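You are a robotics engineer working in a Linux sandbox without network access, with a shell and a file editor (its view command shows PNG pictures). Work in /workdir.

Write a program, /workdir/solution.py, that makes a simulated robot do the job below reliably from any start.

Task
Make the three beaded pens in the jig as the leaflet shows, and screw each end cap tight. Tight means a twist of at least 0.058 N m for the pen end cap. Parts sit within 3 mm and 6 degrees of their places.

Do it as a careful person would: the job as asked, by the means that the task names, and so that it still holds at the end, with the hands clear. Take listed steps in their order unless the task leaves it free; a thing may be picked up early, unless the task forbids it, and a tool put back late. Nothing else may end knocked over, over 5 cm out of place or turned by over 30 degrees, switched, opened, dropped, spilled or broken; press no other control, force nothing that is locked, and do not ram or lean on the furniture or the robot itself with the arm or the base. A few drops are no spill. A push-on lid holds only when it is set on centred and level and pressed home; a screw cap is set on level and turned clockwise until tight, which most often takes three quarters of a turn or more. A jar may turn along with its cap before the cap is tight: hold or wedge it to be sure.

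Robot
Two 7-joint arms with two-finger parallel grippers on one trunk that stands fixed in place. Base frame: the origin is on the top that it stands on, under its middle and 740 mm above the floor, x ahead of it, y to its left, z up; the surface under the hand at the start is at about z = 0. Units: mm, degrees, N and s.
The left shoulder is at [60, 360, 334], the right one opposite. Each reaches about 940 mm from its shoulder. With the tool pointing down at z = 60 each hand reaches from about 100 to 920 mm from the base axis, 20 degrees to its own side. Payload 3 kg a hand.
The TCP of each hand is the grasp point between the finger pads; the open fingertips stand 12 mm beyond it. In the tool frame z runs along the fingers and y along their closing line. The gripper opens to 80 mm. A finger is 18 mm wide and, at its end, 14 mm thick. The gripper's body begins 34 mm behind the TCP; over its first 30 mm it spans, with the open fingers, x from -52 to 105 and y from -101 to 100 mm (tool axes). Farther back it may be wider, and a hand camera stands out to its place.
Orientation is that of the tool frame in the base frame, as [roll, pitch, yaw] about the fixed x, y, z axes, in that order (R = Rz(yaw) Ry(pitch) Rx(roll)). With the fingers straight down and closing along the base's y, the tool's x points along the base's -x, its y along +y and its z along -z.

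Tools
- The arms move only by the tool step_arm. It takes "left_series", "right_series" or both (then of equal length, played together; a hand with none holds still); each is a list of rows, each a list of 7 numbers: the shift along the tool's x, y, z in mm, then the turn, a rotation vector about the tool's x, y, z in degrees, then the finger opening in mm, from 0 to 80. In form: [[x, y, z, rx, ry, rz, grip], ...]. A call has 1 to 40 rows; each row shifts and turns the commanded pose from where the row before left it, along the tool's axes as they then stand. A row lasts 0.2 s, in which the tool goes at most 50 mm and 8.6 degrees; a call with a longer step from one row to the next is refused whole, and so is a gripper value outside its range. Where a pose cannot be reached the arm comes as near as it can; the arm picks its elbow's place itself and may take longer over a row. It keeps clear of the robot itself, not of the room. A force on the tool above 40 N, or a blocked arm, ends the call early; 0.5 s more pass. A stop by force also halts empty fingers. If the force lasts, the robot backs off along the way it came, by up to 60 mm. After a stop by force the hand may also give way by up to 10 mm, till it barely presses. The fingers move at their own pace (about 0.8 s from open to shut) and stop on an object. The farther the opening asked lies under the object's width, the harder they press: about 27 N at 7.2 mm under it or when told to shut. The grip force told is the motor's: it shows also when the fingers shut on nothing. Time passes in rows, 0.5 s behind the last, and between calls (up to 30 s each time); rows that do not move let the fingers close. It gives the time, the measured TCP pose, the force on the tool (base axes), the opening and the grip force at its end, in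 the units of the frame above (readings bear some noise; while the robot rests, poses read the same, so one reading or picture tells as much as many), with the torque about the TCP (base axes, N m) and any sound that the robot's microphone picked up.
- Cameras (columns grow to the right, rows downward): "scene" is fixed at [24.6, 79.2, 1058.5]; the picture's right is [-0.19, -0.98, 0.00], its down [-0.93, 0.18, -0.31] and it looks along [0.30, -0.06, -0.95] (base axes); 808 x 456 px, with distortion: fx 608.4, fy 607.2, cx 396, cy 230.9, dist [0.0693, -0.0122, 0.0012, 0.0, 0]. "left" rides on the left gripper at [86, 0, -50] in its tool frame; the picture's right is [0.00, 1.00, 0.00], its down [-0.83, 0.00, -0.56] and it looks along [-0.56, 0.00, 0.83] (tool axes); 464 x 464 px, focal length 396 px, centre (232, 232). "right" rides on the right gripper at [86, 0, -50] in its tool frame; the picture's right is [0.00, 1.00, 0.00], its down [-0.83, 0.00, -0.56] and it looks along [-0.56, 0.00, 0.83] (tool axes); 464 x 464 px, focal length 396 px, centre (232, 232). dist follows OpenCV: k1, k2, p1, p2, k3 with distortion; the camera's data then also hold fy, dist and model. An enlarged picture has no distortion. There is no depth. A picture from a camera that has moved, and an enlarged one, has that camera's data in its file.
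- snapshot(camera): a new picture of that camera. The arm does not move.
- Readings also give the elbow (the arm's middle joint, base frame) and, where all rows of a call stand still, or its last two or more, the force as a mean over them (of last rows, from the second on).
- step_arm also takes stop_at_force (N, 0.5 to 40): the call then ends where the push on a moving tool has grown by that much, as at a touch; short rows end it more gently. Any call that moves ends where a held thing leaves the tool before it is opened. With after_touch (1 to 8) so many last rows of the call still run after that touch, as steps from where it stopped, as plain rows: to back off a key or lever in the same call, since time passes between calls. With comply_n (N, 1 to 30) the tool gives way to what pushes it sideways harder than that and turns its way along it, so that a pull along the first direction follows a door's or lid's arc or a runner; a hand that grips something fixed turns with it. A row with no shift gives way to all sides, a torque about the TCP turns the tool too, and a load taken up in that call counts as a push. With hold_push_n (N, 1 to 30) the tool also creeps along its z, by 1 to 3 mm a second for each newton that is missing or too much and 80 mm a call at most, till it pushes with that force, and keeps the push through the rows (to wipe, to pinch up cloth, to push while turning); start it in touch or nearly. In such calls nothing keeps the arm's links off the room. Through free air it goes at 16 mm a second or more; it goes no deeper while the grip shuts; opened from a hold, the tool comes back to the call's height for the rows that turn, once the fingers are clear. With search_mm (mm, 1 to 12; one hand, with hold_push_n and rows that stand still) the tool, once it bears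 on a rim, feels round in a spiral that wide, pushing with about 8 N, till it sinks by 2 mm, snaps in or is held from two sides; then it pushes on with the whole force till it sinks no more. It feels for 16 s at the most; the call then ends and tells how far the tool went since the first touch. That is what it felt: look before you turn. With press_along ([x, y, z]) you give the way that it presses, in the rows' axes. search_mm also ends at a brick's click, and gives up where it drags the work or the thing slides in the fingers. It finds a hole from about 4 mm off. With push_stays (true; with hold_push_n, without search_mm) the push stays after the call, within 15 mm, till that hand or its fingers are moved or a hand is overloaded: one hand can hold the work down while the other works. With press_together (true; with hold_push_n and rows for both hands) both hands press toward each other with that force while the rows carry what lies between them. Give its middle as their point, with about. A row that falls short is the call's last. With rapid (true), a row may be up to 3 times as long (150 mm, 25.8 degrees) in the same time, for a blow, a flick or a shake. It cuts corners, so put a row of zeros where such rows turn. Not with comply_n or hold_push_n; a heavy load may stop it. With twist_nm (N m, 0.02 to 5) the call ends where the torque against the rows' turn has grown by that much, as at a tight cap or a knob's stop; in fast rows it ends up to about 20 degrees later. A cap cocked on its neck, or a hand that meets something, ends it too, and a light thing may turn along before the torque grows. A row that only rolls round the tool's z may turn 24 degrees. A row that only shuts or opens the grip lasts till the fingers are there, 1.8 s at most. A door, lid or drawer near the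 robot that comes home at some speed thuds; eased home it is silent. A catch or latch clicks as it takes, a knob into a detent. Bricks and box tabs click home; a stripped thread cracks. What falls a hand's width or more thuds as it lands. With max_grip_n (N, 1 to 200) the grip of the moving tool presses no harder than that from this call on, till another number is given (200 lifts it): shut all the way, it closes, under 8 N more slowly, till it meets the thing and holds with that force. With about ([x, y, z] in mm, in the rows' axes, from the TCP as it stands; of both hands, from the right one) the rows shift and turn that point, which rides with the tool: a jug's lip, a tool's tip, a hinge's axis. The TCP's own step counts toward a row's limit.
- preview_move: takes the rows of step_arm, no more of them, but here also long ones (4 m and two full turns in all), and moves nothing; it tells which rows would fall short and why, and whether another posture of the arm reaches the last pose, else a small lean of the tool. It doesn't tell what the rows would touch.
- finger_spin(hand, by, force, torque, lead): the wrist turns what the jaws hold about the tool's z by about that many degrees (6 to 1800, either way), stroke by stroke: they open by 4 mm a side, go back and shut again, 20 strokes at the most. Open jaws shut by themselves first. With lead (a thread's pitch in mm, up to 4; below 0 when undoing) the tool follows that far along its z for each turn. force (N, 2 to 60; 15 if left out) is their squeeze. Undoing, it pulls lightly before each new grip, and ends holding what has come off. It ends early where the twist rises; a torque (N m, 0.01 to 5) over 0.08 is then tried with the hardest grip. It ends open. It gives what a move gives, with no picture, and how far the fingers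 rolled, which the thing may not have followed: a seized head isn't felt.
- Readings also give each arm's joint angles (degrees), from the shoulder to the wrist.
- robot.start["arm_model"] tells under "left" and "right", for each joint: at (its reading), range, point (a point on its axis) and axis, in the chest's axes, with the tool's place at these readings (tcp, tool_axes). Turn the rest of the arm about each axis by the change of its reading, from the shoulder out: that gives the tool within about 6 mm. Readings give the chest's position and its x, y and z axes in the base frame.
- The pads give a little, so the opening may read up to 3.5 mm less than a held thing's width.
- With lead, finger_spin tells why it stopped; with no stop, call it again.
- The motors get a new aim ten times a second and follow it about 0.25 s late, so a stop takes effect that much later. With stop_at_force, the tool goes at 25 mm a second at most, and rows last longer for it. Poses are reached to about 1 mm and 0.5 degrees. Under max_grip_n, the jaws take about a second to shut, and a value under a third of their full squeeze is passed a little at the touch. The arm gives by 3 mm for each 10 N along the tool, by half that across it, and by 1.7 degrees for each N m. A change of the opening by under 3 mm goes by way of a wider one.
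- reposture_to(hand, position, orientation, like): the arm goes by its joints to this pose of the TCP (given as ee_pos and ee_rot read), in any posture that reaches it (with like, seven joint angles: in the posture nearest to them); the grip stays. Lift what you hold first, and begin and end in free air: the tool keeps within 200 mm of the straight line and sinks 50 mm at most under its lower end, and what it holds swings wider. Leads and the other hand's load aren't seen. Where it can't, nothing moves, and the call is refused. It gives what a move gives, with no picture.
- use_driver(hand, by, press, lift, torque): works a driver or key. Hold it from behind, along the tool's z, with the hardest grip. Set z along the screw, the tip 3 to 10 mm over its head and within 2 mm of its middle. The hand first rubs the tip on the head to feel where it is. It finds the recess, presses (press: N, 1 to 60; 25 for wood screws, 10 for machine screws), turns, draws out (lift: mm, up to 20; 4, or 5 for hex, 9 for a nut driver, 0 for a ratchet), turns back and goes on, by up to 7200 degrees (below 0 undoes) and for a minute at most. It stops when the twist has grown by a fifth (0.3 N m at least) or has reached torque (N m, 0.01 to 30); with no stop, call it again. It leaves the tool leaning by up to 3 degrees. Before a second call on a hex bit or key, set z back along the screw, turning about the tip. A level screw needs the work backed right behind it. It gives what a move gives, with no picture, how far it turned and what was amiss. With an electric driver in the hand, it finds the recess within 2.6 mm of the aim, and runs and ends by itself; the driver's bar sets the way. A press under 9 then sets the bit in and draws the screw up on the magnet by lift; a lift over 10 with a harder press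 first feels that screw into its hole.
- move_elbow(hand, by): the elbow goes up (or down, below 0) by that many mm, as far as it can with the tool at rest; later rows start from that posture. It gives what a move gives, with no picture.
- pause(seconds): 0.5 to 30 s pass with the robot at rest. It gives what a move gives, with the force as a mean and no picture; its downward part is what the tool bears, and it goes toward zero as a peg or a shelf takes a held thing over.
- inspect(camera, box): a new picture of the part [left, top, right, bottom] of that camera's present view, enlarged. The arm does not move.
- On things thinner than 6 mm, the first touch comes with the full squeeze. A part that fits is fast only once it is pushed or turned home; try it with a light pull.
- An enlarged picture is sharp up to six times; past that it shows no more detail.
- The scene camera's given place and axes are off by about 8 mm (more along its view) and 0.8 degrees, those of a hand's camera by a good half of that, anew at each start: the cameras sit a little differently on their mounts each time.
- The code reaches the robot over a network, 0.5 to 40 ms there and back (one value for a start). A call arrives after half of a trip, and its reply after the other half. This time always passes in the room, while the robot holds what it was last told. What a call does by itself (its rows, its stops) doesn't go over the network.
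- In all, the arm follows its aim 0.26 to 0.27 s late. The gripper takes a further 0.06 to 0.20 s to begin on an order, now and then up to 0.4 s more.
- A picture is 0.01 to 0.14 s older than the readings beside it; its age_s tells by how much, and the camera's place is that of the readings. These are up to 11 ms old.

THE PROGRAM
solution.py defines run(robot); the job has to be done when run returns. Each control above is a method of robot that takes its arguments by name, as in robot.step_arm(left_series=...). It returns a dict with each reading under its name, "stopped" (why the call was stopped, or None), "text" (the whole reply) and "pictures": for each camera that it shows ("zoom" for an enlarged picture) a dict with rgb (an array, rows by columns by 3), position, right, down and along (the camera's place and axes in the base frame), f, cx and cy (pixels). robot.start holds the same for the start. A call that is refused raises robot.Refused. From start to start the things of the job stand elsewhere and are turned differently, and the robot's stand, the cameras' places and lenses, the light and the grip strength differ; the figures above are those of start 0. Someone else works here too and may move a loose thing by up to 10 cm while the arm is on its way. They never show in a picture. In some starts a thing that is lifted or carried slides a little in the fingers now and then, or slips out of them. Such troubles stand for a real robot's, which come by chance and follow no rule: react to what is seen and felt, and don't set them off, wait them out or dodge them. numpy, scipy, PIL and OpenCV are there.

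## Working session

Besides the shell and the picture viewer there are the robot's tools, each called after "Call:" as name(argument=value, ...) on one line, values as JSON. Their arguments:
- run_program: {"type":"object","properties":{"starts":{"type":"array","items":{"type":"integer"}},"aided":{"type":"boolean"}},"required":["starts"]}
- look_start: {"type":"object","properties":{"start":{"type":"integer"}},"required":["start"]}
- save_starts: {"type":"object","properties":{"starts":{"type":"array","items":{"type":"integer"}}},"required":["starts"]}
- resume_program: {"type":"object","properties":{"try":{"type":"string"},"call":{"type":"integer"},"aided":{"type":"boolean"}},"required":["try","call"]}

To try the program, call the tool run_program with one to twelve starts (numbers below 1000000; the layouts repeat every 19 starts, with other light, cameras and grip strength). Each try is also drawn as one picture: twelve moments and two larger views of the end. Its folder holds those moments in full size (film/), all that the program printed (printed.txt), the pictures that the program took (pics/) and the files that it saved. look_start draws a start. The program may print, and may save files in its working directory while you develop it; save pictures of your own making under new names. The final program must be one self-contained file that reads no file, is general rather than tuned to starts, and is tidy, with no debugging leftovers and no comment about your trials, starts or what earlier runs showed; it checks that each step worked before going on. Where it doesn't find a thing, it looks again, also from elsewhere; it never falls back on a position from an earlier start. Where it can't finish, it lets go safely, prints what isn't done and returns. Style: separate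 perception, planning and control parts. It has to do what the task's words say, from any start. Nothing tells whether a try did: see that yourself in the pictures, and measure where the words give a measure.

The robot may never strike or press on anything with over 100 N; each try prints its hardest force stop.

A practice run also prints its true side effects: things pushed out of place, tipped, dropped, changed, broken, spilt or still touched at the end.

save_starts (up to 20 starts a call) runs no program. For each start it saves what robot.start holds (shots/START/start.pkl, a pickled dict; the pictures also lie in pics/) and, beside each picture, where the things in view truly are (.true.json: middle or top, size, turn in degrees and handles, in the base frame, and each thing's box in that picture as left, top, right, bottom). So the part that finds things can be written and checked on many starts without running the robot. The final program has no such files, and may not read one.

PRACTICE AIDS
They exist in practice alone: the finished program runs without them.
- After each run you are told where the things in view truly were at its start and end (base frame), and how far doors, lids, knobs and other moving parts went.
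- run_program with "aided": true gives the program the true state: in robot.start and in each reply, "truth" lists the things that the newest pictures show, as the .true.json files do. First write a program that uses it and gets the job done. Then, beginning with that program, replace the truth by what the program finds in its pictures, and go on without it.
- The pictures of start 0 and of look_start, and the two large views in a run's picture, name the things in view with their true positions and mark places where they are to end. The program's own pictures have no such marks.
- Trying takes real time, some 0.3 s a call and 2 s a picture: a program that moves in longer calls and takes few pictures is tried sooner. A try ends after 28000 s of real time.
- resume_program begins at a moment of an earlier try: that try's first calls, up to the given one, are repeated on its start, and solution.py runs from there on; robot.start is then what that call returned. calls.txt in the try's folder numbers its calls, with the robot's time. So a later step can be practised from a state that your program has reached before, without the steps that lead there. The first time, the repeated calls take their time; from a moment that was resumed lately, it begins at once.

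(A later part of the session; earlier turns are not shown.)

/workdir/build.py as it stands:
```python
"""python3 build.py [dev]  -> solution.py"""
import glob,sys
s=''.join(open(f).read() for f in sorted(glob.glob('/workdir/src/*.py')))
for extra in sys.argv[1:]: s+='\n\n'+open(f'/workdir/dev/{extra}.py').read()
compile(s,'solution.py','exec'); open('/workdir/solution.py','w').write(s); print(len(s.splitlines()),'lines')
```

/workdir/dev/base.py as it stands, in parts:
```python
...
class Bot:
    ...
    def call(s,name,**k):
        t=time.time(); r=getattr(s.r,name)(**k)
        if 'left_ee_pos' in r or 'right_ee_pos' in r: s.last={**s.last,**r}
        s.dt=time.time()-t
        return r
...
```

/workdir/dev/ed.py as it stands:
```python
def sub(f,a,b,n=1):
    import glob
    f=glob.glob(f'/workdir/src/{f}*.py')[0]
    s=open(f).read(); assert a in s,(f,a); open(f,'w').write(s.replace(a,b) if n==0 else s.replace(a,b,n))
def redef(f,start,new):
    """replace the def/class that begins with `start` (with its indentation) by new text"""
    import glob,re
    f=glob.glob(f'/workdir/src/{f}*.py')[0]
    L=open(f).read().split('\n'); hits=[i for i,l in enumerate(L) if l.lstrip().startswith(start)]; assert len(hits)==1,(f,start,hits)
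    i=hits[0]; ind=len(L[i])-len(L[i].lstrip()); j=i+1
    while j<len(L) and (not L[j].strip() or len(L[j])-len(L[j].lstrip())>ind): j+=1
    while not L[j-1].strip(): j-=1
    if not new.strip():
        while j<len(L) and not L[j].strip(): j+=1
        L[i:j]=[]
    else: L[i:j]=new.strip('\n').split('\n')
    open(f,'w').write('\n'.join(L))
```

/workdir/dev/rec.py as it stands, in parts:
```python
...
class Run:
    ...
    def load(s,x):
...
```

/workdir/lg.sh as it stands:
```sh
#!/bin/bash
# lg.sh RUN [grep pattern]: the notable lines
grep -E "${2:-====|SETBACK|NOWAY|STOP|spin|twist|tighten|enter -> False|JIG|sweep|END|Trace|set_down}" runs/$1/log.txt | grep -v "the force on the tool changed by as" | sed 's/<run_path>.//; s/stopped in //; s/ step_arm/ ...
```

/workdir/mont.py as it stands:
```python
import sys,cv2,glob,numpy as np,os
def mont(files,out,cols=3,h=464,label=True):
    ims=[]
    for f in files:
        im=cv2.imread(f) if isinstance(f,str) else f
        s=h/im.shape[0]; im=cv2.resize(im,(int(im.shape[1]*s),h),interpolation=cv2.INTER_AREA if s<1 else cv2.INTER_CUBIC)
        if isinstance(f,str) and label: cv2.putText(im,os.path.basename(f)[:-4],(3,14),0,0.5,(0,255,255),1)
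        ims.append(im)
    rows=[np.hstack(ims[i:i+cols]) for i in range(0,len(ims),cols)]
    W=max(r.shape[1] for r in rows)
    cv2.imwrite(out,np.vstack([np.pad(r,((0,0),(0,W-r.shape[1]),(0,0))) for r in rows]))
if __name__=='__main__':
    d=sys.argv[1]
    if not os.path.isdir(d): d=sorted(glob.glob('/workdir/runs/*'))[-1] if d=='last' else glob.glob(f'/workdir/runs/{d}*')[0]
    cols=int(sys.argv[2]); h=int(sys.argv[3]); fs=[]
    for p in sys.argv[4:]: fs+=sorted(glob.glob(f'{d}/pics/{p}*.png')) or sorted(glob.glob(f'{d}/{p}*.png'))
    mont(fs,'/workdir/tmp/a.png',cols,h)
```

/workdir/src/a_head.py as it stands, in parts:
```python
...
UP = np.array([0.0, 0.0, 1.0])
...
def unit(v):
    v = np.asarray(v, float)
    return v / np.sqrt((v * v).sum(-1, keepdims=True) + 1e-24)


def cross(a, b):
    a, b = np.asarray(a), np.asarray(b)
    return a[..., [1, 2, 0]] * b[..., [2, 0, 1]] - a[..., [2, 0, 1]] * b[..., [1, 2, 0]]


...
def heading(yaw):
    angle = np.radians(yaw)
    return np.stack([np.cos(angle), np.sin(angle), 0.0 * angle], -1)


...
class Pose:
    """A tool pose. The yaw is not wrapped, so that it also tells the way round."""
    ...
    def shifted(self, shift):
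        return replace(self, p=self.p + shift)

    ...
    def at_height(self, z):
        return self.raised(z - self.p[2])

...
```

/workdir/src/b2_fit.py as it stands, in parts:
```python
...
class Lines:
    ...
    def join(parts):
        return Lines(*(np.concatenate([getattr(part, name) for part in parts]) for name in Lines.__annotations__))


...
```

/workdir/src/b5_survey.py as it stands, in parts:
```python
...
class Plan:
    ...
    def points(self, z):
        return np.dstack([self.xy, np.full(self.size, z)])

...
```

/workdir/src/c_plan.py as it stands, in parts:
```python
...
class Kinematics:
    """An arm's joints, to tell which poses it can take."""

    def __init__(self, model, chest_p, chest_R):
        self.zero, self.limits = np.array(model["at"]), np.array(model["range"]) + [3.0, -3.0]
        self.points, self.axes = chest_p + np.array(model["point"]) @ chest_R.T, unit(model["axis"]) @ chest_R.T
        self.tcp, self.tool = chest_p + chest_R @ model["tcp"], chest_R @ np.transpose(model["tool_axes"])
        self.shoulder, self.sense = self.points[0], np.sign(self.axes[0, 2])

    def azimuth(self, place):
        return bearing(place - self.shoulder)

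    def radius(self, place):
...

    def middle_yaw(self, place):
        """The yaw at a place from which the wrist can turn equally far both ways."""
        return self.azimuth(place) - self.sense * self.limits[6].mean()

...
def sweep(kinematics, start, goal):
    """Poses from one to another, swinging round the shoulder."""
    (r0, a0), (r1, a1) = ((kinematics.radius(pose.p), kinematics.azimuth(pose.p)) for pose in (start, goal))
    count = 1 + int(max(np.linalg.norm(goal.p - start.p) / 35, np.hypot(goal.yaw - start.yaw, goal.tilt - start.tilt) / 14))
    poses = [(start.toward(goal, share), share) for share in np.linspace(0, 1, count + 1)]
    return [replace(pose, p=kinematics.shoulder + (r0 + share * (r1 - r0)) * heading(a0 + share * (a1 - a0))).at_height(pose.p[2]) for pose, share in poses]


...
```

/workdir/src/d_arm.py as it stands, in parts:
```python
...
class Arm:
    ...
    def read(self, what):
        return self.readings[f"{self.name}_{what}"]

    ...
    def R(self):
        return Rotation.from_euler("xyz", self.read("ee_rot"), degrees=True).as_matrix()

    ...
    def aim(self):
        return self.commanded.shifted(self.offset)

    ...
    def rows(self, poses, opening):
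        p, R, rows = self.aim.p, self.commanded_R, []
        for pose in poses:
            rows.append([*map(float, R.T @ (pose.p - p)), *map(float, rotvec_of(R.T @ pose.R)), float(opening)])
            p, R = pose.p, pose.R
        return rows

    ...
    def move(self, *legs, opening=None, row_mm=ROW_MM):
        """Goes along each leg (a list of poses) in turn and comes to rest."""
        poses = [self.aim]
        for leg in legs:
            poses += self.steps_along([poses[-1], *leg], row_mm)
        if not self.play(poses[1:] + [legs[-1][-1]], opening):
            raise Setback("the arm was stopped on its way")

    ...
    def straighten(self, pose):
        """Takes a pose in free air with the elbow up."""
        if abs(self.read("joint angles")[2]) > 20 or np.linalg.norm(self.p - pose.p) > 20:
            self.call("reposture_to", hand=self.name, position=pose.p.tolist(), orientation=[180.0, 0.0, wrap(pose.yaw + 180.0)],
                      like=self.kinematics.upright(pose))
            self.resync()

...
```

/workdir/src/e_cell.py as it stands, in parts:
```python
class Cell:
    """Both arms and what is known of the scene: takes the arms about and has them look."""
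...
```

View /workdir/start0/pics/000_scene.png

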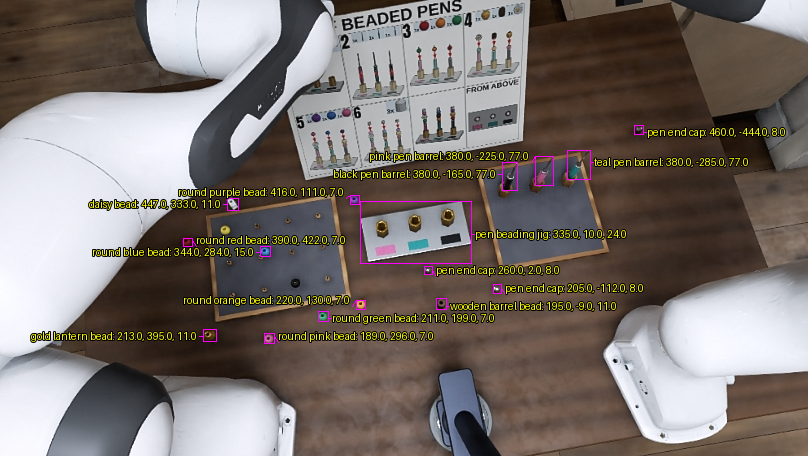

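```bash
cd /workdir && python3 -c "
import pickle,numpy as np
s=pickle.load(open('shots/0/start.pkl','rb'))
np.set_printoptions(precision=2,suppress=True,linewidth=200)
for h in ('left','right'):
    m=s['arm_model'][h]
    for k,v in m.items(): print(h,k,np.array(v).tolist())
"; sed -n 1,60p dev/f4.py; python3 - <<'E'
import json,glob,numpy as np
for n in range(19):
    T={}
    for f in glob.glob(f'/workdir/shots/{n}/pics/*.true.json'):
        d=json.load(open(f))
        d=d if isinstance(d,list) else d.get('things',d)
        for t in d: T[(t['name'],tuple(np.round(t['centre'])))]=t
    o=[]
    for (name,c),t in T.items():
        if 'bead' in name and 'jig' not in name and 'board' not in name or 'cap' in name:
            r=min(np.hypot(c[0]-60,c[1]-s*360) for s in(1,-1))
            if r<300 and 'yellow' not in name and 'black' not in name: o.append(f"{name.replace('round ','').replace(' bead','')}({c[0]:.0f},{c[1]:.0f},{c[2]:.0f}) r{r:.0f}")
    print(n,' '.join(o))
E
```

```text
left at [12.34, -14.01, 8.19, 131.34, 2.23, 62.55, 19.26]
left range [[-164.0, 164.0], [-99.0, 99.0], [-164.0, 164.0], [6.0, 174.0], [-164.0, 164.0], [-33.0, 179.0], [-209.0, 119.0]]
left point [[60.0, 360.0, 0.0], [60.0, 360.0, 0.0], [-14.7, 376.3, 306.6], [60.2, 347.9, 326.4], [416.7, 220.0, 222.5], [416.7, 220.0, 222.5], [499.7, 190.9, 115.5]]
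left axis [[0.0, 0.0, -1.0], [0.2136, 0.9769, 0.0], [0.2365, -0.0517, -0.9703], [0.3465, 0.9374, 0.0345], [-0.8377, 0.2927, 0.461], [0.3299, 0.944, 0.0], [0.0, 0.0, 1.0]]
left slides [False, False, False, False, False, False, False]
left tcp [499.7, 190.9, 15.5]
left tool_axes [[-1.0, 0.0, 0.0], [0.0, 1.0, 0.0], [0.0, 0.0, -1.0]]
right at [4.42, -6.0, 4.02, 123.93, 0.48, 62.06, 8.2]
right range [[-164.0, 164.0], [-99.0, 99.0], [-164.0, 164.0], [6.0, 174.0], [-164.0, 164.0], [-33.0, 179.0], [-209.0, 119.0]]
right point [[60.0, -360.0, 0.0], [60.0, -360.0, 0.0], [27.0, -362.5, 314.3], [108.2, -350.5, 322.9], [482.1, -295.9, 215.9], [482.1, -295.9, 215.9], [569.2, -283.3, 108.9]]
right axis [[0.0, 0.0, 1.0], [-0.0771, 0.997, 0.0], [-0.1043, -0.0081, 0.9945], [-0.1465, 0.9892, -0.0073], [0.8744, 0.126, -0.4686], [-0.1426, 0.9898, 0.0], [0.0, 0.0, -1.0]]
right slides [False, False, False, False, False, False, False]
right tcp [569.2, -283.4, 8.9]
right tool_axes [[-1.0, 0.0, 0.0], [0.0, 1.0, 0.0], [0.0, 0.0, -1.0]]
exec(open('/workdir/dev/f3.py').read().split('if __name__')[0])
K=pickle.load(open('tmp/cand.pkl','rb'))
def cached_scene(n):
    sc=Scene(FIXED,*[Fit(*x) for x in K[n][0]]); sc.pens=[Pen(c,i) for i,c in enumerate(BARREL.colours)]
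    for at in sc.holders(): sc.parts.append(Part(BARREL,at+[0,0,69],np.eye(3),None))
    return sc
def small_truth(n): return [t for t in truth(ds(n)) if not any(w in t['name'] for w in('board','leaflet','jig','pen barrel'))]
if __name__=='__main__':
  FAINT=float(sys.argv[1]); THR=0.12
  for n in STARTS:
    sc=cached_scene(n); T=small_truth(n)
    t0=time.time(); V=stitched(n); S=[]
    for v in V: S+=round_spots(sc,v)
    S.sort(key=lambda x:-x[0]); C=[]
    for s,p in S:
        if all(np.linalg.norm((p-q)[:2])>10 for _,q in C): C.append((s,p))
    pegs=sc.pegs(); out=[]
    for s,p in C:
        t=min(T,key=lambda t:np.linalg.norm(p[:2]-t['centre'][:2])); d=np.linalg.norm(p[:2]-t['centre'][:2])
        out.append(f"{s:.2f}"[1:]+(t['name'].replace('round ','').replace('pen end ','')[:3]+f'{d:.0f}' if d<9 else 'P' if distance_to(pegs,p[None])[0]<2 else '?'))
    miss=[t['name'] for t in T if all(np.linalg.norm(p[:2]-t['centre'][:2])>9 for s,p in C)]
    print(n,'%.1fs'%(time.time()-t0),len(C),' '.join(out[7:26]),'MISS',miss)
0 green(211,199,7) r221 pink(189,296,7) r144 orange(220,130,7) r280 blue(344,284,15) r294 gold lantern(213,395,11) r157 pen end cap(205,-112,8) r287
1 green(233,278,15) r191 daisy(342,268,19) r297 orange(219,175,7) r244 blue(258,431,15) r210 pen end cap(302,-326,8) r244
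2 green(292,343,7) r233 daisy(198,188,11) r221 orange(196,289,7) r153 wooden barrel(209,134,11) r271 red(239,377,7) r180 gold lantern(180,242,11) r168 pen end cap(304,-253,16) r266
3 daisy(334,246,19) r297 wooden barrel(212,-122,11) r282 gold lantern(145,142,11) r234 pen end cap(229,-156,8) r265 pen end cap(103,-226,8) r141 pen end cap(271,-428,8) r222
4 daisy(204,165,11) r242 blue(304,497,7) r280 red(261,382,16) r202 gold lantern(339,345,19) r279 purple(216,273,8) r179
5 daisy(238,286,19) r193 wooden barrel(214,209,11) r216 red(266,194,15) r265 purple(195,116,7) r279 pen end cap(353,-365,8) r293
6 daisy(224,118,19) r292 wooden barrel(303,238,19) r272 red(223,310,15) r170 gold lantern(306,369,11) r246 pen end cap(332,-238,16) r298 pen end cap(202,-314,8) r149
7 green(151,196,7) r188 daisy(310,343,11) r251 pink(200,-150,7) r252 blue(204,316,7) r151 red(164,91,7) r288 pen end cap(128,-168,8) r204 pen end cap(193,-294,16) r148
8 orange(220,170,7) r248 wooden barrel(219,329,11) r162 gold lantern(329,395,11) r271 pen end cap(191,-281,8) r153 pen end cap(324,-351,16) r264
9 orange(259,148,15) r291 wooden barrel(218,135,11) r275 gold lantern(329,368,10) r269 pen end cap(325,-305,16) r271 pen end cap(184,-233,8) r177
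10 wooden barrel(312,199,19) r299 pen end cap(240,-375,16) r181
11 daisy(219,300,11) r170 pink(279,368,7) r219 orange(193,240,7) r179 blue(218,151,7) r262 gold lantern(181,202,11) r199 pen end cap(311,-302,16) r258
12 pink(249,204,15) r245 wooden barrel(261,287,19) r214 blue(306,376,15) r247 purple(261,402,7) r205 pen end cap(247,-217,16) r235 pen end cap(145,-183,8) r196
13 green(315,326,7) r257 orange(201,307,7) r151 pen end cap(176,-164,8) r228 pen end cap(126,-254,8) r125 pen end cap(323,-397,16) r266
14 daisy(296,354,11) r236 orange(311,263,15) r269 pen end cap(318,-316,16) r262 pen end cap(308,-412,8) r253
15 green(282,320,15) r226 orange(244,343,15) r185 blue(207,469,7) r183 pen end cap(211,-237,8) r195 pen end cap(157,-256,8) r142
16 green(184,-110,7) r279 daisy(206,210,11) r209 blue(241,174,15) r260 red(224,-170,7) r251 pen end cap(201,-298,6) r154 pen end cap(278,-467,16) r243
17 daisy(260,303,11) r208 gold lantern(300,220,19) r278 purple(225,143,7) r273 pen end cap(330,-244,16) r294 pen end cap(192,-374,8) r133 pen end cap(293,-545,8) r298
18 green(260,394,20) r203 wooden barrel(330,239,19) r296 pen end cap(150,-124,8) r253 pen end cap(173,-224,8) r177
```

```bash
cd /workdir && ./lg.sh 016_start0 | head -70; grep -h "out of reach" runs/016_start*/log.txt | cut -c1-420 | head -12
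```

```text
   0     0 sweep_table (0, 0, 0)
 127   190 fit ======== pink barrel -> pink  real 255 cpu 44
 158   258 fit ======== teal barrel -> teal  real 327 cpu 49
 195   315 fit ======== black barrel -> black  real 392 cpu 55
 236   377 fit ======== green round bead -> pink  real 466 cpu 61
 275   433 fit ======== orange round bead -> teal  real 534 cpu 66
 310   487 fit ======== red round bead -> black  real 600 cpu 72
 346   548 fit ======== white daisy bead -> pink  real 661 cpu 77
 350   556 recover SETBACK Setback: no way to grip it was found
 356   569 recover SETBACK Setback: no way to grip it was found
 393   630 fit ======== brown wooden bead -> teal  real 762 cpu 90
 432   685 fit ======== gold lantern bead -> black  real 832 cpu 95
 433   693   NOWAY right [ 250. -600.  450.] yaw -50 tilt 0 -> [250.1 388.3 113.6] yaw -10 tilt 20 [-76 -49  17 141  13  86 -16]
 439   708 sweep_table (0, 0, 0)
 515   788 sweep_table (35, -45, 0)
 591   895   NOWAY right [434.4  85.6 331.8] yaw -45 tilt 5 -> [251.1 391.4 114. ] yaw -5 tilt 20 [-58 -40  91 108  46  78  64]
 591   895 sweep_table (-35, 45, 0)
 667  1007   NOWAY right [364.4  -4.4 331.8] yaw -45 tilt 5 -> [250.6 391.1 113.9] yaw -5 tilt 20 [-39 -57  69 129  56  87  52]
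 667  1007 fit ======== pink round bead -> pink  real 1383 cpu 203
 667  1007   NOWAY right [364.4  -4.4 331.8] yaw -45 tilt 5 -> [192.1 258.3 109.4] yaw 95 tilt -20 [-39 -57  69 129  56  87  52]
 679  1052 sweep_table (0, 0, 0)
 756  1135 sweep_table (35, -45, 0)
 832  1242   NOWAY right [434.4  85.6 331.8] yaw -45 tilt 5 -> [192.6 258.2 110.3] yaw 95 tilt -20 [-58 -29  96 110  35  71  71]
 832  1242 sweep_table (-35, 45, 0)
 908  1352   NOWAY right [364.3  -4.4 331.7] yaw -45 tilt 5 -> [192.3 258.5 109.4] yaw 95 tilt -20 [-36 -52  68 130  52  84  55]
 908  1352 fit ======== blue round bead -> teal  real 1919 cpu 307
 940  1433 fit ======== chrome end cap -> teal  real 1977 cpu 311
 975  1494 tighten teal
 992  1582   spin 1160.0 7 [342.9   9.5 153.4]
 993  1618   STOP right finger_spin the twist at the wrist rose to the torque asked for {} [343.1  10.3 153.5] F [-0.1, -0.3, -0.1]
 993  1618   spin 242.0 4 [343.1  10.3 153.5]
1040  1670   twist -0.004 yaw 117.5 ading jig -90 en barrel 23 ange bead 3 rrel bead 92 blue bead 69 n end cap 147
1089  1718   twist 0.056 yaw 109.5 ading jig -90 en barrel 15 ange bead -5 rrel bead 84 blue bead 61 n end cap 140
1122  1751   twist 0.071 yaw 106.5 ading jig -90 en barrel 12 ange bead -8 rrel bead 81 blue bead 58 n end cap 137
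1125  1755  tighten -> True
1126  1763 END real 2508 cpu 319
 536   843   STOP right step_arm  {'right hand out of reach, approached as far as the arm can': 'row 4 (row 4: the arm is stretched; short by 4.0 mm and 0.0 degrees)'} [281.8 325.2 388.5] F [0.2, 0.0, -0.2]
 552   868   STOP right step_arm  {'right hand out of reach, approached as far as the arm can': 'row 4 (row 4: the arm is stretched; short by 7.0 mm and 0.0 degrees)'} [279.1 326.7 388.8] F [1.2, -1.1, 0.5]
 568   893   STOP right step_arm  {'right hand out of reach, approached as far as the arm can': 'row 3 (row 3: the arm is stretched; short by 7.0 mm and 0.0 degrees)'} [282.  327.  382.8] F [0.5, 0.7, 0.3]
 584   917   STOP right step_arm  {'right hand out of reach, approached as far as the arm can': 'row 4 (row 4: the arm is stretched; short by 7.0 mm and 0.0 degrees)'} [281.2 326.7 386.8] F [-0.1, -0.7, 0.4]
 600   941   STOP right step_arm  {'right hand out of reach, approached as far as the arm can': 'row 4 (row 4: the arm is stretched; short by 7.0 mm and 0.0 degrees)'} [279.9 326.5 390.2] F [-0.8, 0.8, 1.1]
 377   595   STOP right step_arm  {'right hand out of reach, approached as far as the arm can': 'row 1 (row 1: the arm would meet the other arm; short by 8.0 mm and 0.0 degrees)'} [237.6 280.4 134.2] F [-0.4, 0.7, 0.9]
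 381   602   STOP right step_arm  {'right hand out of reach, approached as far as the arm can': 'row 2 (row 2: the arm would meet the other arm; short by 42.0 mm and 0.0 degrees)'} [239.4 278.2 219.2] F [-0.1, -0.2, -0.1]
 385   608   STOP right step_arm  {'right hand out of reach, approached as far as the arm can': 'row 1 (row 1: the arm would meet the other arm; short by 18.0 mm and 0.0 degrees)'} [239.5 278.1 220.2] F [-0.6, 0.2, 0.1]
 389   615   STOP right step_arm  {'right hand out of reach, approached as far as the arm can': 'row 1 (row 1: the arm would meet the other arm; short by 21.0 mm and 0.0 degrees)'} [239.9 278.3 220.5] F [0.2, 0.9, 0.0]
 393   624   STOP right step_arm  {'right hand out of reach, approached as far as the arm can': 'row 1 (row 1: the arm would meet the other arm; short by 20.0 mm and 0.0 degrees)'} [240.3 278.3 220.7] F [-0.7, -0.1, 0.7]
 397   630   STOP right step_arm  {'right hand out of reach, approached as far as the arm can': 'row 1 (row 1: the arm would meet the other arm; short by 21.0 mm and 0.0 degrees)'} [240.3 278.3 220.7] F [-0.3, 0.2, 0.3]
 401   637   STOP right step_arm  {'right hand out of reach, approached as far as the arm can': 'row 1 (row 1: the arm would meet the other arm; short by 21.0 mm and 0.0 degrees)'} [240.3 278.3 220.7] F [-0.4, 0.8, 0.0]
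```

```bash
cd /workdir && cat dev/f3.py | head -30; cat dev/ds.py | head -40; python3 - <<'E'
import json,glob,numpy as np,pickle
K=pickle.load(open('/workdir/tmp/cand.pkl','rb'))
for n in list(K)[:4]:
    T={}
    for f in glob.glob(f'/workdir/shots/{n}/pics/*.true.json'):
        d=json.load(open(f))
        d=d if isinstance(d,list) else d.get('things',d)
        for t in d: T[(t['name'],tuple(np.round(t['centre'])))]=t
    print(n,[(x[0].round(1).tolist(),round(np.degrees(np.arctan2(x[1][1,0],x[1][0,0])),1)) for x in K[n][0]])
    for t in T.values():
        if any(w in t['name'] for w in('board','leaflet','jig')): print('   ',t['name'],t['centre'],t['yaw'],t.get('size'))
    print(len(T))
E
```

```text
exec(open('/workdir/dev/lib.py').read())
FIXED=[Column(np.array([60,360.]),400,72,(0,23)),Column(np.array([60,-360.]),400,72,(0,23)),Column(np.array([4,0.]),400,50)]
def scene_of(n):
    D=ds(n); c=cams_of(n)
    V=[View(pic(e),c[e['cam']],80) for e in D if e['tag'][0]=='view']
    sc=Scene(FIXED); top=[v for v in V if v.axes[2,2]<-0.95]
    sc.peg_board,sc.barrel_board,sc.jig=find_flat((PEG_BOARD,BARREL_BOARD,JIG),top); sc.leaflet=find_leaflet(CAL[n][1],[v for i,v in enumerate(V) if i%8>=3]); sc.pens=read_labels(sc.jig,top)
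    return sc
if __name__=='__main__':
  res={}
  for n in STARTS:
    sc=scene_of(n); T=[t for t in truth(ds(n)) if not any(w in t['name'] for w in('board','leaflet','jig','pen barrel'))]
    for at in sc.holders(): sc.parts.append(Part(BARREL,at+[0,0,69],np.eye(3),None))
    t0=time.time(); V=stitched(n); S=[]; scr=sc.screens()
    for v in V: S+=[(s,p) for s,p in round_spots(v) if in_sight(scr,v.eye,p,2) and distance_to(scr,p[None])[0]>3]
    S.sort(key=lambda x:-x[0]); C=[]
    for s,p in S:
        if all(np.linalg.norm(p-q)>9 for _,q in C): C.append((s,p))
    pegs=sc.pegs()
    out=[]
    for s,p in C:
        t=min(T,key=lambda t:np.linalg.norm(p[:2]-t['centre'][:2])); d=np.linalg.norm(p[:2]-t['centre'][:2])
        out.append(f"{s:.2f}"+(t['name'].replace('round ','').replace('pen end ','')[:3]+f'{d:.0f}' if d<9 else 'P' if distance_to(pegs,p[None])[0]<2 else '?'))
    miss=[t['name'] for t in T if all(np.linalg.norm(p[:2]-t['centre'][:2])>9 for s,p in C)]
    print(n,[p.colour for p in sc.pens]==['pink','teal','black'],'%.1fs'%(time.time()-t0),len(C),' '.join(out[:34]),'MISS',miss)
    res[n]=(sc.peg_board,sc.barrel_board,sc.jig,sc.leaflet,C)
  pickle.dump({n:([(f.p,f.R) for f in r[:4]],r[4]) for n,r in res.items()},open('tmp/cand.pkl','wb'))
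import pickle,glob,cv2,json,numpy as np,os
np.set_printoptions(precision=2, suppress=True, linewidth=200)
def dataset(d):
    log=pickle.load(open(d+'/log.pkl','rb'))
    fs=[f for f in sorted(glob.glob(d+'/pics/*.png')) if not os.path.basename(f).startswith('000')]
    assert len(fs)==len(log),(len(fs),len(log))
    out=[]
    for f,(cam,tag,q,truth) in zip(fs,log):
        out.append(dict(cam=cam,tag=tag,q=q,truth=truth,file=f))
    return out
def pic(e): return {**e['q'],'rgb':cv2.imread(e['file'])[:,:,::-1].copy()}
STARTS=[0,2,4,8,9,10,11,13,14,16,17,18]
def ds(n): return dataset(f'/workdir/runs/014_start{n}')
def truth(D):
    T={}
    for e in D:
        for t in e['truth'] or []: T[(t['name'],tuple(t['centre']))]=t
    return list(T.values())
0 [([335.3, 264.9, -0.0], np.float64(-0.0)), ([335.4, -225.0, -0.0], np.float64(0.0)), ([335.2, 10.0, -0.0], np.float64(-90.0)), ([474.8, -15.0, 0.0], np.float64(1.1))]
    pen beading jig [335.0, 10.0, 24.0] -90.0 [190.0, 85.0, 48.0]
16
2 [([334.9, 215.0, -0.0], np.float64(0.0)), ([335.3, -274.9, -0.0], np.float64(0.0)), ([239.3, -44.0, -0.0], np.float64(103.1)), ([461.7, -24.7, 0.0], np.float64(2.2))]
    pen beading jig [239.0, -44.0, 24.0] 103.0 [190.0, 85.0, 48.0]
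16
4 [([332.0, 332.8, -0.0], np.float64(-1.4)), ([335.4, -174.1, -0.0], np.float64(0.0)), ([279.5, 71.4, -0.0], np.float64(93.5)), ([477.2, 86.7, 0.0], np.float64(-3.7))]
    pen beading jig [279.0, 71.0, 24.0] 93.0 [190.0, 85.0, 48.0]
16
8 [([334.4, 214.3, -0.0], np.float64(0.0)), ([334.5, -275.7, -0.0], np.float64(0.1)), ([280.6, -36.8, -0.0], np.float64(97.8)), ([467.4, -35.8, 0.0], np.float64(-2.3))]
    pen beading jig [281.0, -36.0, 24.0] 98.0 [190.0, 85.0, 48.0]
16
```

```bash
cd /workdir && grep -n -E "====|measure_load|pick ->|SETBACK|set_down|enter" runs/016_start11/log.txt | cut -c1-230 | head -70; ls runs/016_start11; head -c 1500 runs/016_start11/printed.txt
```

```text
45: 127   190 fit ======== pink barrel -> pink  real 262 cpu 44
48: 143   225   #44 measure_load 0.2s sup 0.45 at [ 1.6  0.  59.9] axis [  -2    0 -100] moved [ 1.3  0.  10.9] <pink barrel err [-0.1 -1.1 10. ] yaw -90 tilt 0>
49: 143   225  pick -> right [ 380.7 -275.6  125.9] yaw 45 tilt 0 cost 0.0 direct True width 2.4 of 3.0 F 20.2 q [-25 -27  47 166  33  38 -53]
51: 148   236   #46 measure_load 0.3s sup 0.30 at [-1.   0.1 56.9] axis [   3    0 -100] moved [-1.2  0.1  7.8] <pink barrel err [-0.6 -0.7 12.7] yaw 30 tilt 0>
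52: 150   238   #47 measure_load 0.3s sup 0.34 at [ 0.1  0.1 58. ] axis [   0    0 -100] moved [-0.2  0.1  8.9] <pink barrel err [-0.3 -0.2 11.2] yaw 31 tilt 2>
53: 152   240   #48 measure_load 0.3s sup 0.38 at [ 0.7  0.1 62. ] axis [  -1    0 -100] moved [ 0.4  0.1 12.9] <pink barrel err [ 0.2 -1.1  7.7] yaw 32 tilt 1>
54: 154   243   #49 measure_load 0.2s sup 0.40 at [ 2.   0.1 60.4] axis [  -4    0 -100] moved [ 1.8  0.1 11.4] <pink barrel err [ 1.5 -1.6  9.1] yaw 27 tilt 1>
55: 154   243 enter goal [342.9  19.8 143. ] yaw 162 tilt 0 mouth [343.4  19.2  48.4]
63: 213   332  enter -> False [-2.3 -0.8 38.4] F [-0.5, 0.9, -1.0]
65: 218   338   #51 measure_load 0.2s sup 0.45 at [ 3.7 -0.1 56.8] axis [  -7    0 -100] moved [ 3.4 -0.1  7.7] <pink barrel err [-1.8 -1.8 13.1] yaw -90 tilt 1>
66: 220   341   #52 measure_load 0.3s sup 0.49 at [ 3.9 -0.  60. ] axis [  -6    0 -100] moved [ 3.7 -0.  10.9] <pink barrel err [-2.5 -3.  10.1] yaw -86 tilt 3>
67: 222   342   #53 measure_load 0.2s sup 0.52 at [ 3.7  0.  60.2] axis [  -6    0 -100] moved [ 3.5  0.  11.1] <pink barrel err [-2.2 -3.3  9.4] yaw -83 tilt 3>
68: 222   342 enter goal [343.7  19.7 141.1] yaw 49 tilt -3 mouth [343.4  19.4  48. ]
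76: 285   434  enter -> False [-0.1 -3.8 39.7] F [0.0, 0.4, -0.5]
78: 290   439   #55 measure_load 0.2s sup 0.36 at [ 0.9  0.2 59.7] axis [  -1    0 -100] moved [ 0.7  0.2 10.6] <pink barrel err [-1.7  0.  10.6] yaw 30 tilt 2>
79: 292   442   #56 measure_load 0.2s sup 0.36 at [ 0.6  0.1 59.8] axis [   0    0 -100] moved [ 0.3  0.1 10.7] <pink barrel err [-2.4 -0.3 10.2] yaw 25 tilt 2>
80: 292   442 enter goal [342.7  19.9 140.7] yaw 164 tilt 0 mouth [343.6  19.2  48.4]
88: 347   525  enter -> False [ 1.3 -1.8 40.3] F [-0.7, -0.6, 0.5]
89: 347   525 recover SETBACK <run_path>.Setback: it would not go on
91: 353   537  set_down -> [179.9  89.9 178.8] yaw 120 tilt -0
109: 599   858 fit ======== teal barrel -> teal  real 1124 cpu 163
112: 619   917   #73 measure_load 0.2s sup 0.64 at [-0.5 -0.1 47.1] axis [  -1    0 -100] moved [ 0.5 -0.1 -1. ] <teal barrel err [ 0.8 -0.4  0.4] yaw -90 tilt 0>
113: 619   917  pick -> right [ 380.6 -335.4  125.5] yaw 45 tilt 0 cost 0.0 direct True width 2.6 of 3.0 F 21.3 q [-32 -29  44 168  33  38 -64]
115: 624   925   #75 measure_load 0.3s sup 0.57 at [-1.1 -0.  48.2] axis [   0    0 -100] moved [-0.1 -0.   0.1] <teal barrel err [ 0.2 -0.9 -0.4] yaw 30 tilt 0>
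116: 626   928   #76 measure_load 0.3s sup 0.60 at [-1.  -0.  48.2] axis [  -1    0 -100] moved [ 0.1 -0.   0.1] <teal barrel err [-0.  -0.3 -0.7] yaw 34 tilt 1>
117: 626   928 enter goal [344.6 -40.8 129.2] yaw 169 tilt 0 mouth [343.4 -40.6  48.5]
119: 630   936  enter -> True [-0.2  0.3 -0.7] F [1.0, -1.1, 1.9]
121: 636   945 fit ======== black barrel -> black  real 1202 cpu 169
124: 651   968   #80 measure_load 0.2s sup 0.63 at [-1.   0.  46.6] axis [   0    0 -100] moved [ 0.1  0.  -1. ] <black barrel err [-0.3 -1.3  0.7] yaw -90 tilt 0>
125: 651   968  pick -> right [ 380.5 -215.6  126. ] yaw 60 tilt 0 cost 0.0 direct True width 2.6 of 3.0 F 21.2 q [-27 -28  58 162  38  40 -64]
127: 656   975   #82 measure_load 0.2s sup 0.64 at [-1.1  0.  47.2] axis [   0    0 -100] moved [-0.1  0.  -0.4] <black barrel err [ 0.9 -0.8  0.5] yaw 30 tilt 0>
128: 658   977   #83 measure_load 0.2s sup 0.60 at [-1.  0. 47.] axis [   0    0 -100] moved [ 0.1  0.  -0.6] <black barrel err [ 1.4 -0.1  0.7] yaw 28 tilt 0>
129: 658   977 enter goal [ 344.6 -100.6  128.2] yaw 178 tilt 0 mouth [ 343.4 -100.6   47.9]
131: 663   986  enter -> True [-0.2  0.4  0.4] F [-0.6, -0.5, 1.0]
133: 669   994 fit ======== orange round bead -> teal  real 1261 cpu 174
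195: 909  1310 fit ======== red round bead -> black  real 1826 cpu 297
198: 924  1368   #100 measure_load 0.2s sup 0.69 at [ 0.5 -0.1  5.1] axis [   1    0 -100] moved [-0.  -0.1 -0.1] <red bead err [ 0.3 -1.2  0.3] yaw 159 tilt 1>
199: 924  1368  pick -> right [203.3  23.4  13.7] yaw 120 tilt 0 cost 0.0 direct True width 15.4 of 16.4 F 20.2 q [-49 -30 130 147  64  26 -95]
201: 929  1375   #102 measure_load 0.2s sup 0.68 at [ 0.5 -0.1  5. ] axis [   2    0 -100] moved [-0.  -0.1 -0.3] <red bead err [ 0.  -0.8  0.2] yaw 72 tilt 3>
202: 931  1378   #103 measure_load 0.1s sup 0.70 at [ 0.5 -0.1  5. ] axis [   2   -1 -100] moved [-0.  -0.1 -0.3] <red bead err [ 0.2 -1.4  0.4] yaw 72 tilt 3>
203: 931  1378 enter goal [343.3 -99.9 127.1] yaw 60 tilt 0 mouth [ 343.1 -100.4  150.2]
204: 939  1389  enter -> True [-0.5 -0.   0.9] F [-0.7, -0.3, 0.8]
206: 943  1394 fit ======== gold lantern bead -> black  real 1873 cpu 301
209: 954  1418   #107 measure_load 0.1s sup 0.69 at [-1.  -0.   3.6] axis [   1    1 -100] moved [-0.  -0.  -0.7] <gold lantern bead err [ 0.9 -0.3  0. ] yaw 114 tilt 0>
210: 954  1418  pick -> right [181.5 201.6  13.7] yaw 137 tilt 0 cost 0.0 direct True width 19.1 of 19.3 F 21.1 q [ 38  41  38 118 -44  36 -30]
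212: 959  1426   #109 measure_load 0.1s sup 0.65 at [-1.  -0.1  3.6] axis [  -1    0 -100] moved [-0.  -0.1 -0.7] <gold lantern bead err [ 0.3 -1.1  0.1] yaw 55 tilt 0>
213: 961  1429   #110 measure_load 0.1s sup 0.68 at [-1.  -0.1  3.5] axis [  -1    0 -100] moved [-0.  -0.1 -0.7] <gold lantern bead err [ 0.3 -0.9 -0.3] yaw 45 tilt 0>
214: 961  1429 enter goal [ 342.5 -100.8  124.9] yaw 67 tilt 0 mouth [343.  -99.8 149.3]
215: 969  1441  enter -> True [ 0.4  0.6 -0. ] F [0.6, 0.2, -0.3]
217: 973  1446 fit ======== purple round bead -> black  real 1936 cpu 307
220: 989  1469   #114 measure_load 0.1s sup 0.72 at [ 0.1 -0.1  6.5] axis [   1    0 -100] moved [-0.  -0.1 -0.1] <purple bead err [-0.   0.2 -0.1] yaw -142 tilt 1>
221: 989  1469  pick -> right [361.5 102.7  21.7] yaw 105 tilt 0 cost 0.0 direct True width 14.7 of 16.4 F 20.8 q [-81 -38 141 123  44  34 -78]
223: 994  1476   #116 measure_load 0.1s sup 0.74 at [ 0.1 -0.1  6.5] axis [   1    0 -100] moved [-0.  -0.1 -0.1] <purple bead err [ 1.1 -0.2 -0.3] yaw 158 tilt 1>
224: 996  1479   #117 measure_load 0.1s sup 0.69 at [ 0.1 -0.1  6.5] axis [   1    0 -100] moved [-0.  -0.1 -0.1] <purple bead err [ 1.   0.1 -0.4] yaw 158 tilt 1>
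225: 996  1479 enter goal [ 343.1 -100.3  144.5] yaw 45 tilt 0 mouth [ 343.2 -100.5  149.4]
226:1004  1490  enter -> True [ 0.7 -0.8  1.2] F [0.7, 0.5, -0.1]
228:1008  1494 fit ======== chrome end cap -> black  real 1992 cpu 311
231:1025  1525   #121 measure_load 0.1s sup 0.52 at [-0.3 -0.1  4.8] axis [  -1    0 -100] moved [ 0.  -0.1  0.2] <end cap err [-0.4 -0.9  0.9] yaw 146 tilt 0>
232:1025  1525  pick -> right [ 506.9 -470.2   13.7] yaw 30 tilt 0 cost 0.0 direct True width 12.0 of 12.7 F 20.4 q [-68  34  46 139 -57  28  -3]
234:1030  1533   #123 measure_load 0.2s sup 0.63 at [-0.4 -0.1  4.8] axis [   0    0 -100] moved [-0.  -0.1  0.2] <end cap err [ 1.2 -1.6  0.7] yaw -154 tilt 0>
235:1032  1536   #124 measure_load 0.1s sup 0.62 at [-0.4 -0.1  4.8] axis [   0    0 -100] moved [ 0.  -0.1  0.2] <end cap err [ 0.1 -1.5  0.3] yaw -154 tilt 0>
236:1032  1536 enter goal [ 343.2 -100.2  157.7] yaw 90 tilt 0 mouth [343.3 -99.9 150. ]
238:1039  1544  enter -> True [0.1 0.3 0.5] F [-0.1, -0.1, 1.0]
calls.txt
film
film.png
log.txt
pics
printed.txt
rec.pkl
solution.py
pink barrel: it would not go on
Not done: the pink barrel is not on the pink pen; the green round bead is not on the pink pen; the orange round bead is not on the teal pen; the white daisy bead is not on the pink pen; the brown wooden bead is not on the teal pen; the pink round bead is not on the pink pen; the blue round bead is not on the teal pen; the chrome end cap is not on the pink pen; the chrome end cap is not on the teal pen; the black pen's cap is not proved tight
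                                                                                                                                                                                                                                                                                                                                                                                                                                                                                                                                                                                                                                                                                                                                                                                                                                                                                                                                                                                                                                                              
```

```bash
cd /workdir && cp -r src src_016 && cat > tmp/ed1.py <<'E'
exec(open('/workdir/dev/ed.py').read())
redef('c','def __init__(self, model, chest_p, chest_R)','''
    def __init__(self, model, chest_p, chest_R):
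        self.zero, self.limits = np.array(model["at"]), np.array(model["range"]) + [3.0, -3.0]
        self.points, self.axes = chest_p + np.array(model["point"]) @ chest_R.T, unit(model["axis"]) @ chest_R.T
        self.tcp, self.tool = chest_p + chest_R @ model["tcp"], chest_R @ np.transpose(model["tool_axes"])
        self.shoulder, self.sense = self.points[0], np.sign(self.axes[0, 2])
        wrist = (self.tcp - self.points[4]) @ self.tool
        self.hand_length, self.wrist_offset = wrist[2], np.hypot(*wrist[:2])
''')
sub('c','''    """An arm's joints, to tell which poses it can take."""
''','''    """An arm's joints, to tell which poses it can take."""
    FOLDED, STRETCHED = 222.0, 700.0        # how near to the shoulder and how far from it the wrist may come
''')
sub('c','''    def middle_yaw(self, place):''','''    def span(self, pose):
        """The least distance from the shoulder that a pose leaves the wrist."""
        along = pose.R[:, 2]
        reach = pose.p - self.hand_length * along - self.shoulder
        return np.hypot(reach @ along, np.linalg.norm(cross(reach, along)) - self.wrist_offset)

    def unfolded(self, pose):
        """The pose, moved away from the shoulder as far as the elbow needs."""
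        while self.span(pose) < self.FOLDED:
            pose = pose.shifted((self.FOLDED + 1 - self.span(pose)) * heading(self.azimuth(pose.p)))
        return pose

    def middle_yaw(self, place):''')
E
python3 tmp/ed1.py && cat dev/lib.py && cat > dev/e11.py <<'E'
def run(robot):
    import pickle, time
    cell = Cell(robot); left, right = cell.arms
    k = int(abs(robot.start['left_ee_pos'][0]) * 10) % 1000
    for arm in cell.arms:
        arm.move([arm.aim.at_height(420.0)])
    out = []
    rng = np.random.default_rng(k)
    t0 = time.time()
    for mode in ('own', 'other'):
        arm, idle = (left, right) if mode == 'own' else (right, left)
        idle.straighten(Pose(np.array([330.0, 620.0 * idle.side, 420.0]), 45.0 * idle.side))
        kin = arm.kinematics
        home = Pose(kin.shoulder * [1, 1, 0] + 450 * heading(-10 * arm.side if mode == 'own' else 60) + 360 * UP, 0.0)
        home = replace(home, yaw=kin.azimuth(home.p))
        arm.straighten(home)
        n = 0
        while n < 130 and time.time() - t0 < (200 if mode == 'own' else 400):
            r, az = rng.uniform(115, 260), rng.uniform(-75, 40)
            p = left.kinematics.shoulder * [1, 1, 0] + r * heading(az) + rng.choice([14, 14, 40, 100]) * UP
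            goal = Pose(p, kin.middle_yaw(p) + rng.uniform(-150, 150), float(rng.choice([0, 12, -12, 24, -24, -32, 35, 45, 50])))
            if not kin.FOLDED + 4 < kin.span(goal) < 700: continue
            high = kin.unfolded(goal.at_height(200.0))
            way = [kin.unfolded(q) for q in sweep(kin, home, high)][1:]
            way = way[:-1:1 + len(way) // 25] + way[-1:]
            down = [kin.unfolded(goal.at_height(z)) for z in np.linspace(200, p[2], 9)[1:]]
            reply = robot.preview_move(**{f"{arm.name}_series": arm.rows(way + down, 20.0)})
            out.append((mode, goal.p, goal.yaw, goal.tilt, len(way), reply['text'])); n += 1
    pickle.dump(out, open('prev.pkl', 'wb')); print(len(out)); print(' ' * 2500)
E
python3 build.py e11
```

```text
import sys,time,glob; sys.path.insert(0,'/workdir')
from dev.ds import *
from mont import mont
exec(''.join(open(f).read() for f in sorted(glob.glob('/workdir/src/[abc]*.py'))))
CAL=pickle.load(open('/workdir/tmp/cal.pkl','rb'))
def cams_of(n):
    c={'left':Camera(),'right':Camera()}
    for h in c: c[h].error,c[h].arm_offset=CAL[n][0][h]
    return c
def plane_view(v,c,ex,ey,half=14,s=20,grid=True):
    a=np.arange(-half,half,1/s); X,Y=np.meshgrid(a,-a)
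    uv=v.project(np.array(c)+X[...,None]*np.array(ex)+Y[...,None]*np.array(ey)).astype(np.float32)
    im=cv2.remap(v.rgb,uv[...,0],uv[...,1],cv2.INTER_CUBIC)[:,:,::-1].copy()
    if grid:
        for t in range(-half+1,half):
            k=int((t+half)*s); L=14 if t%5==0 else 6
            cv2.line(im,(k,0),(k,L),(0,255,255)); cv2.line(im,(0,k),(L,k),(0,255,255))
            for u in range(-half+1,half):
                if t%2==0 and u%2==0: cv2.circle(im,(k,int((u+half)*s)),1,(0,0,255) if t and u else (255,0,0),-1)
    return im
def part_views(n,word):
    D=ds(n); c=cams_of(n); out={}
    for e in D:
        if e['tag'][0]=='part' and word in e['tag'][2]: out.setdefault((e['tag'][2],tuple(e['tag'][3])),[]).append(View(pic(e),c[e['cam']],80))
    return out
def stitched(n,c=None):
    D=ds(n); c=c or cams_of(n); out=[]
    for i,e in enumerate(D):
        if e['tag'][0]=='tile' and e['tag'][2]==0:
            q=[pic(x) for x in D[i:i+4]]
            out.append(View({**q[0],'rgb':np.vstack([np.hstack([q[0]['rgb'],q[1]['rgb']]),np.hstack([q[2]['rgb'],q[3]['rgb']])])},c[e['cam']],80))
    return out
2031 lines
```

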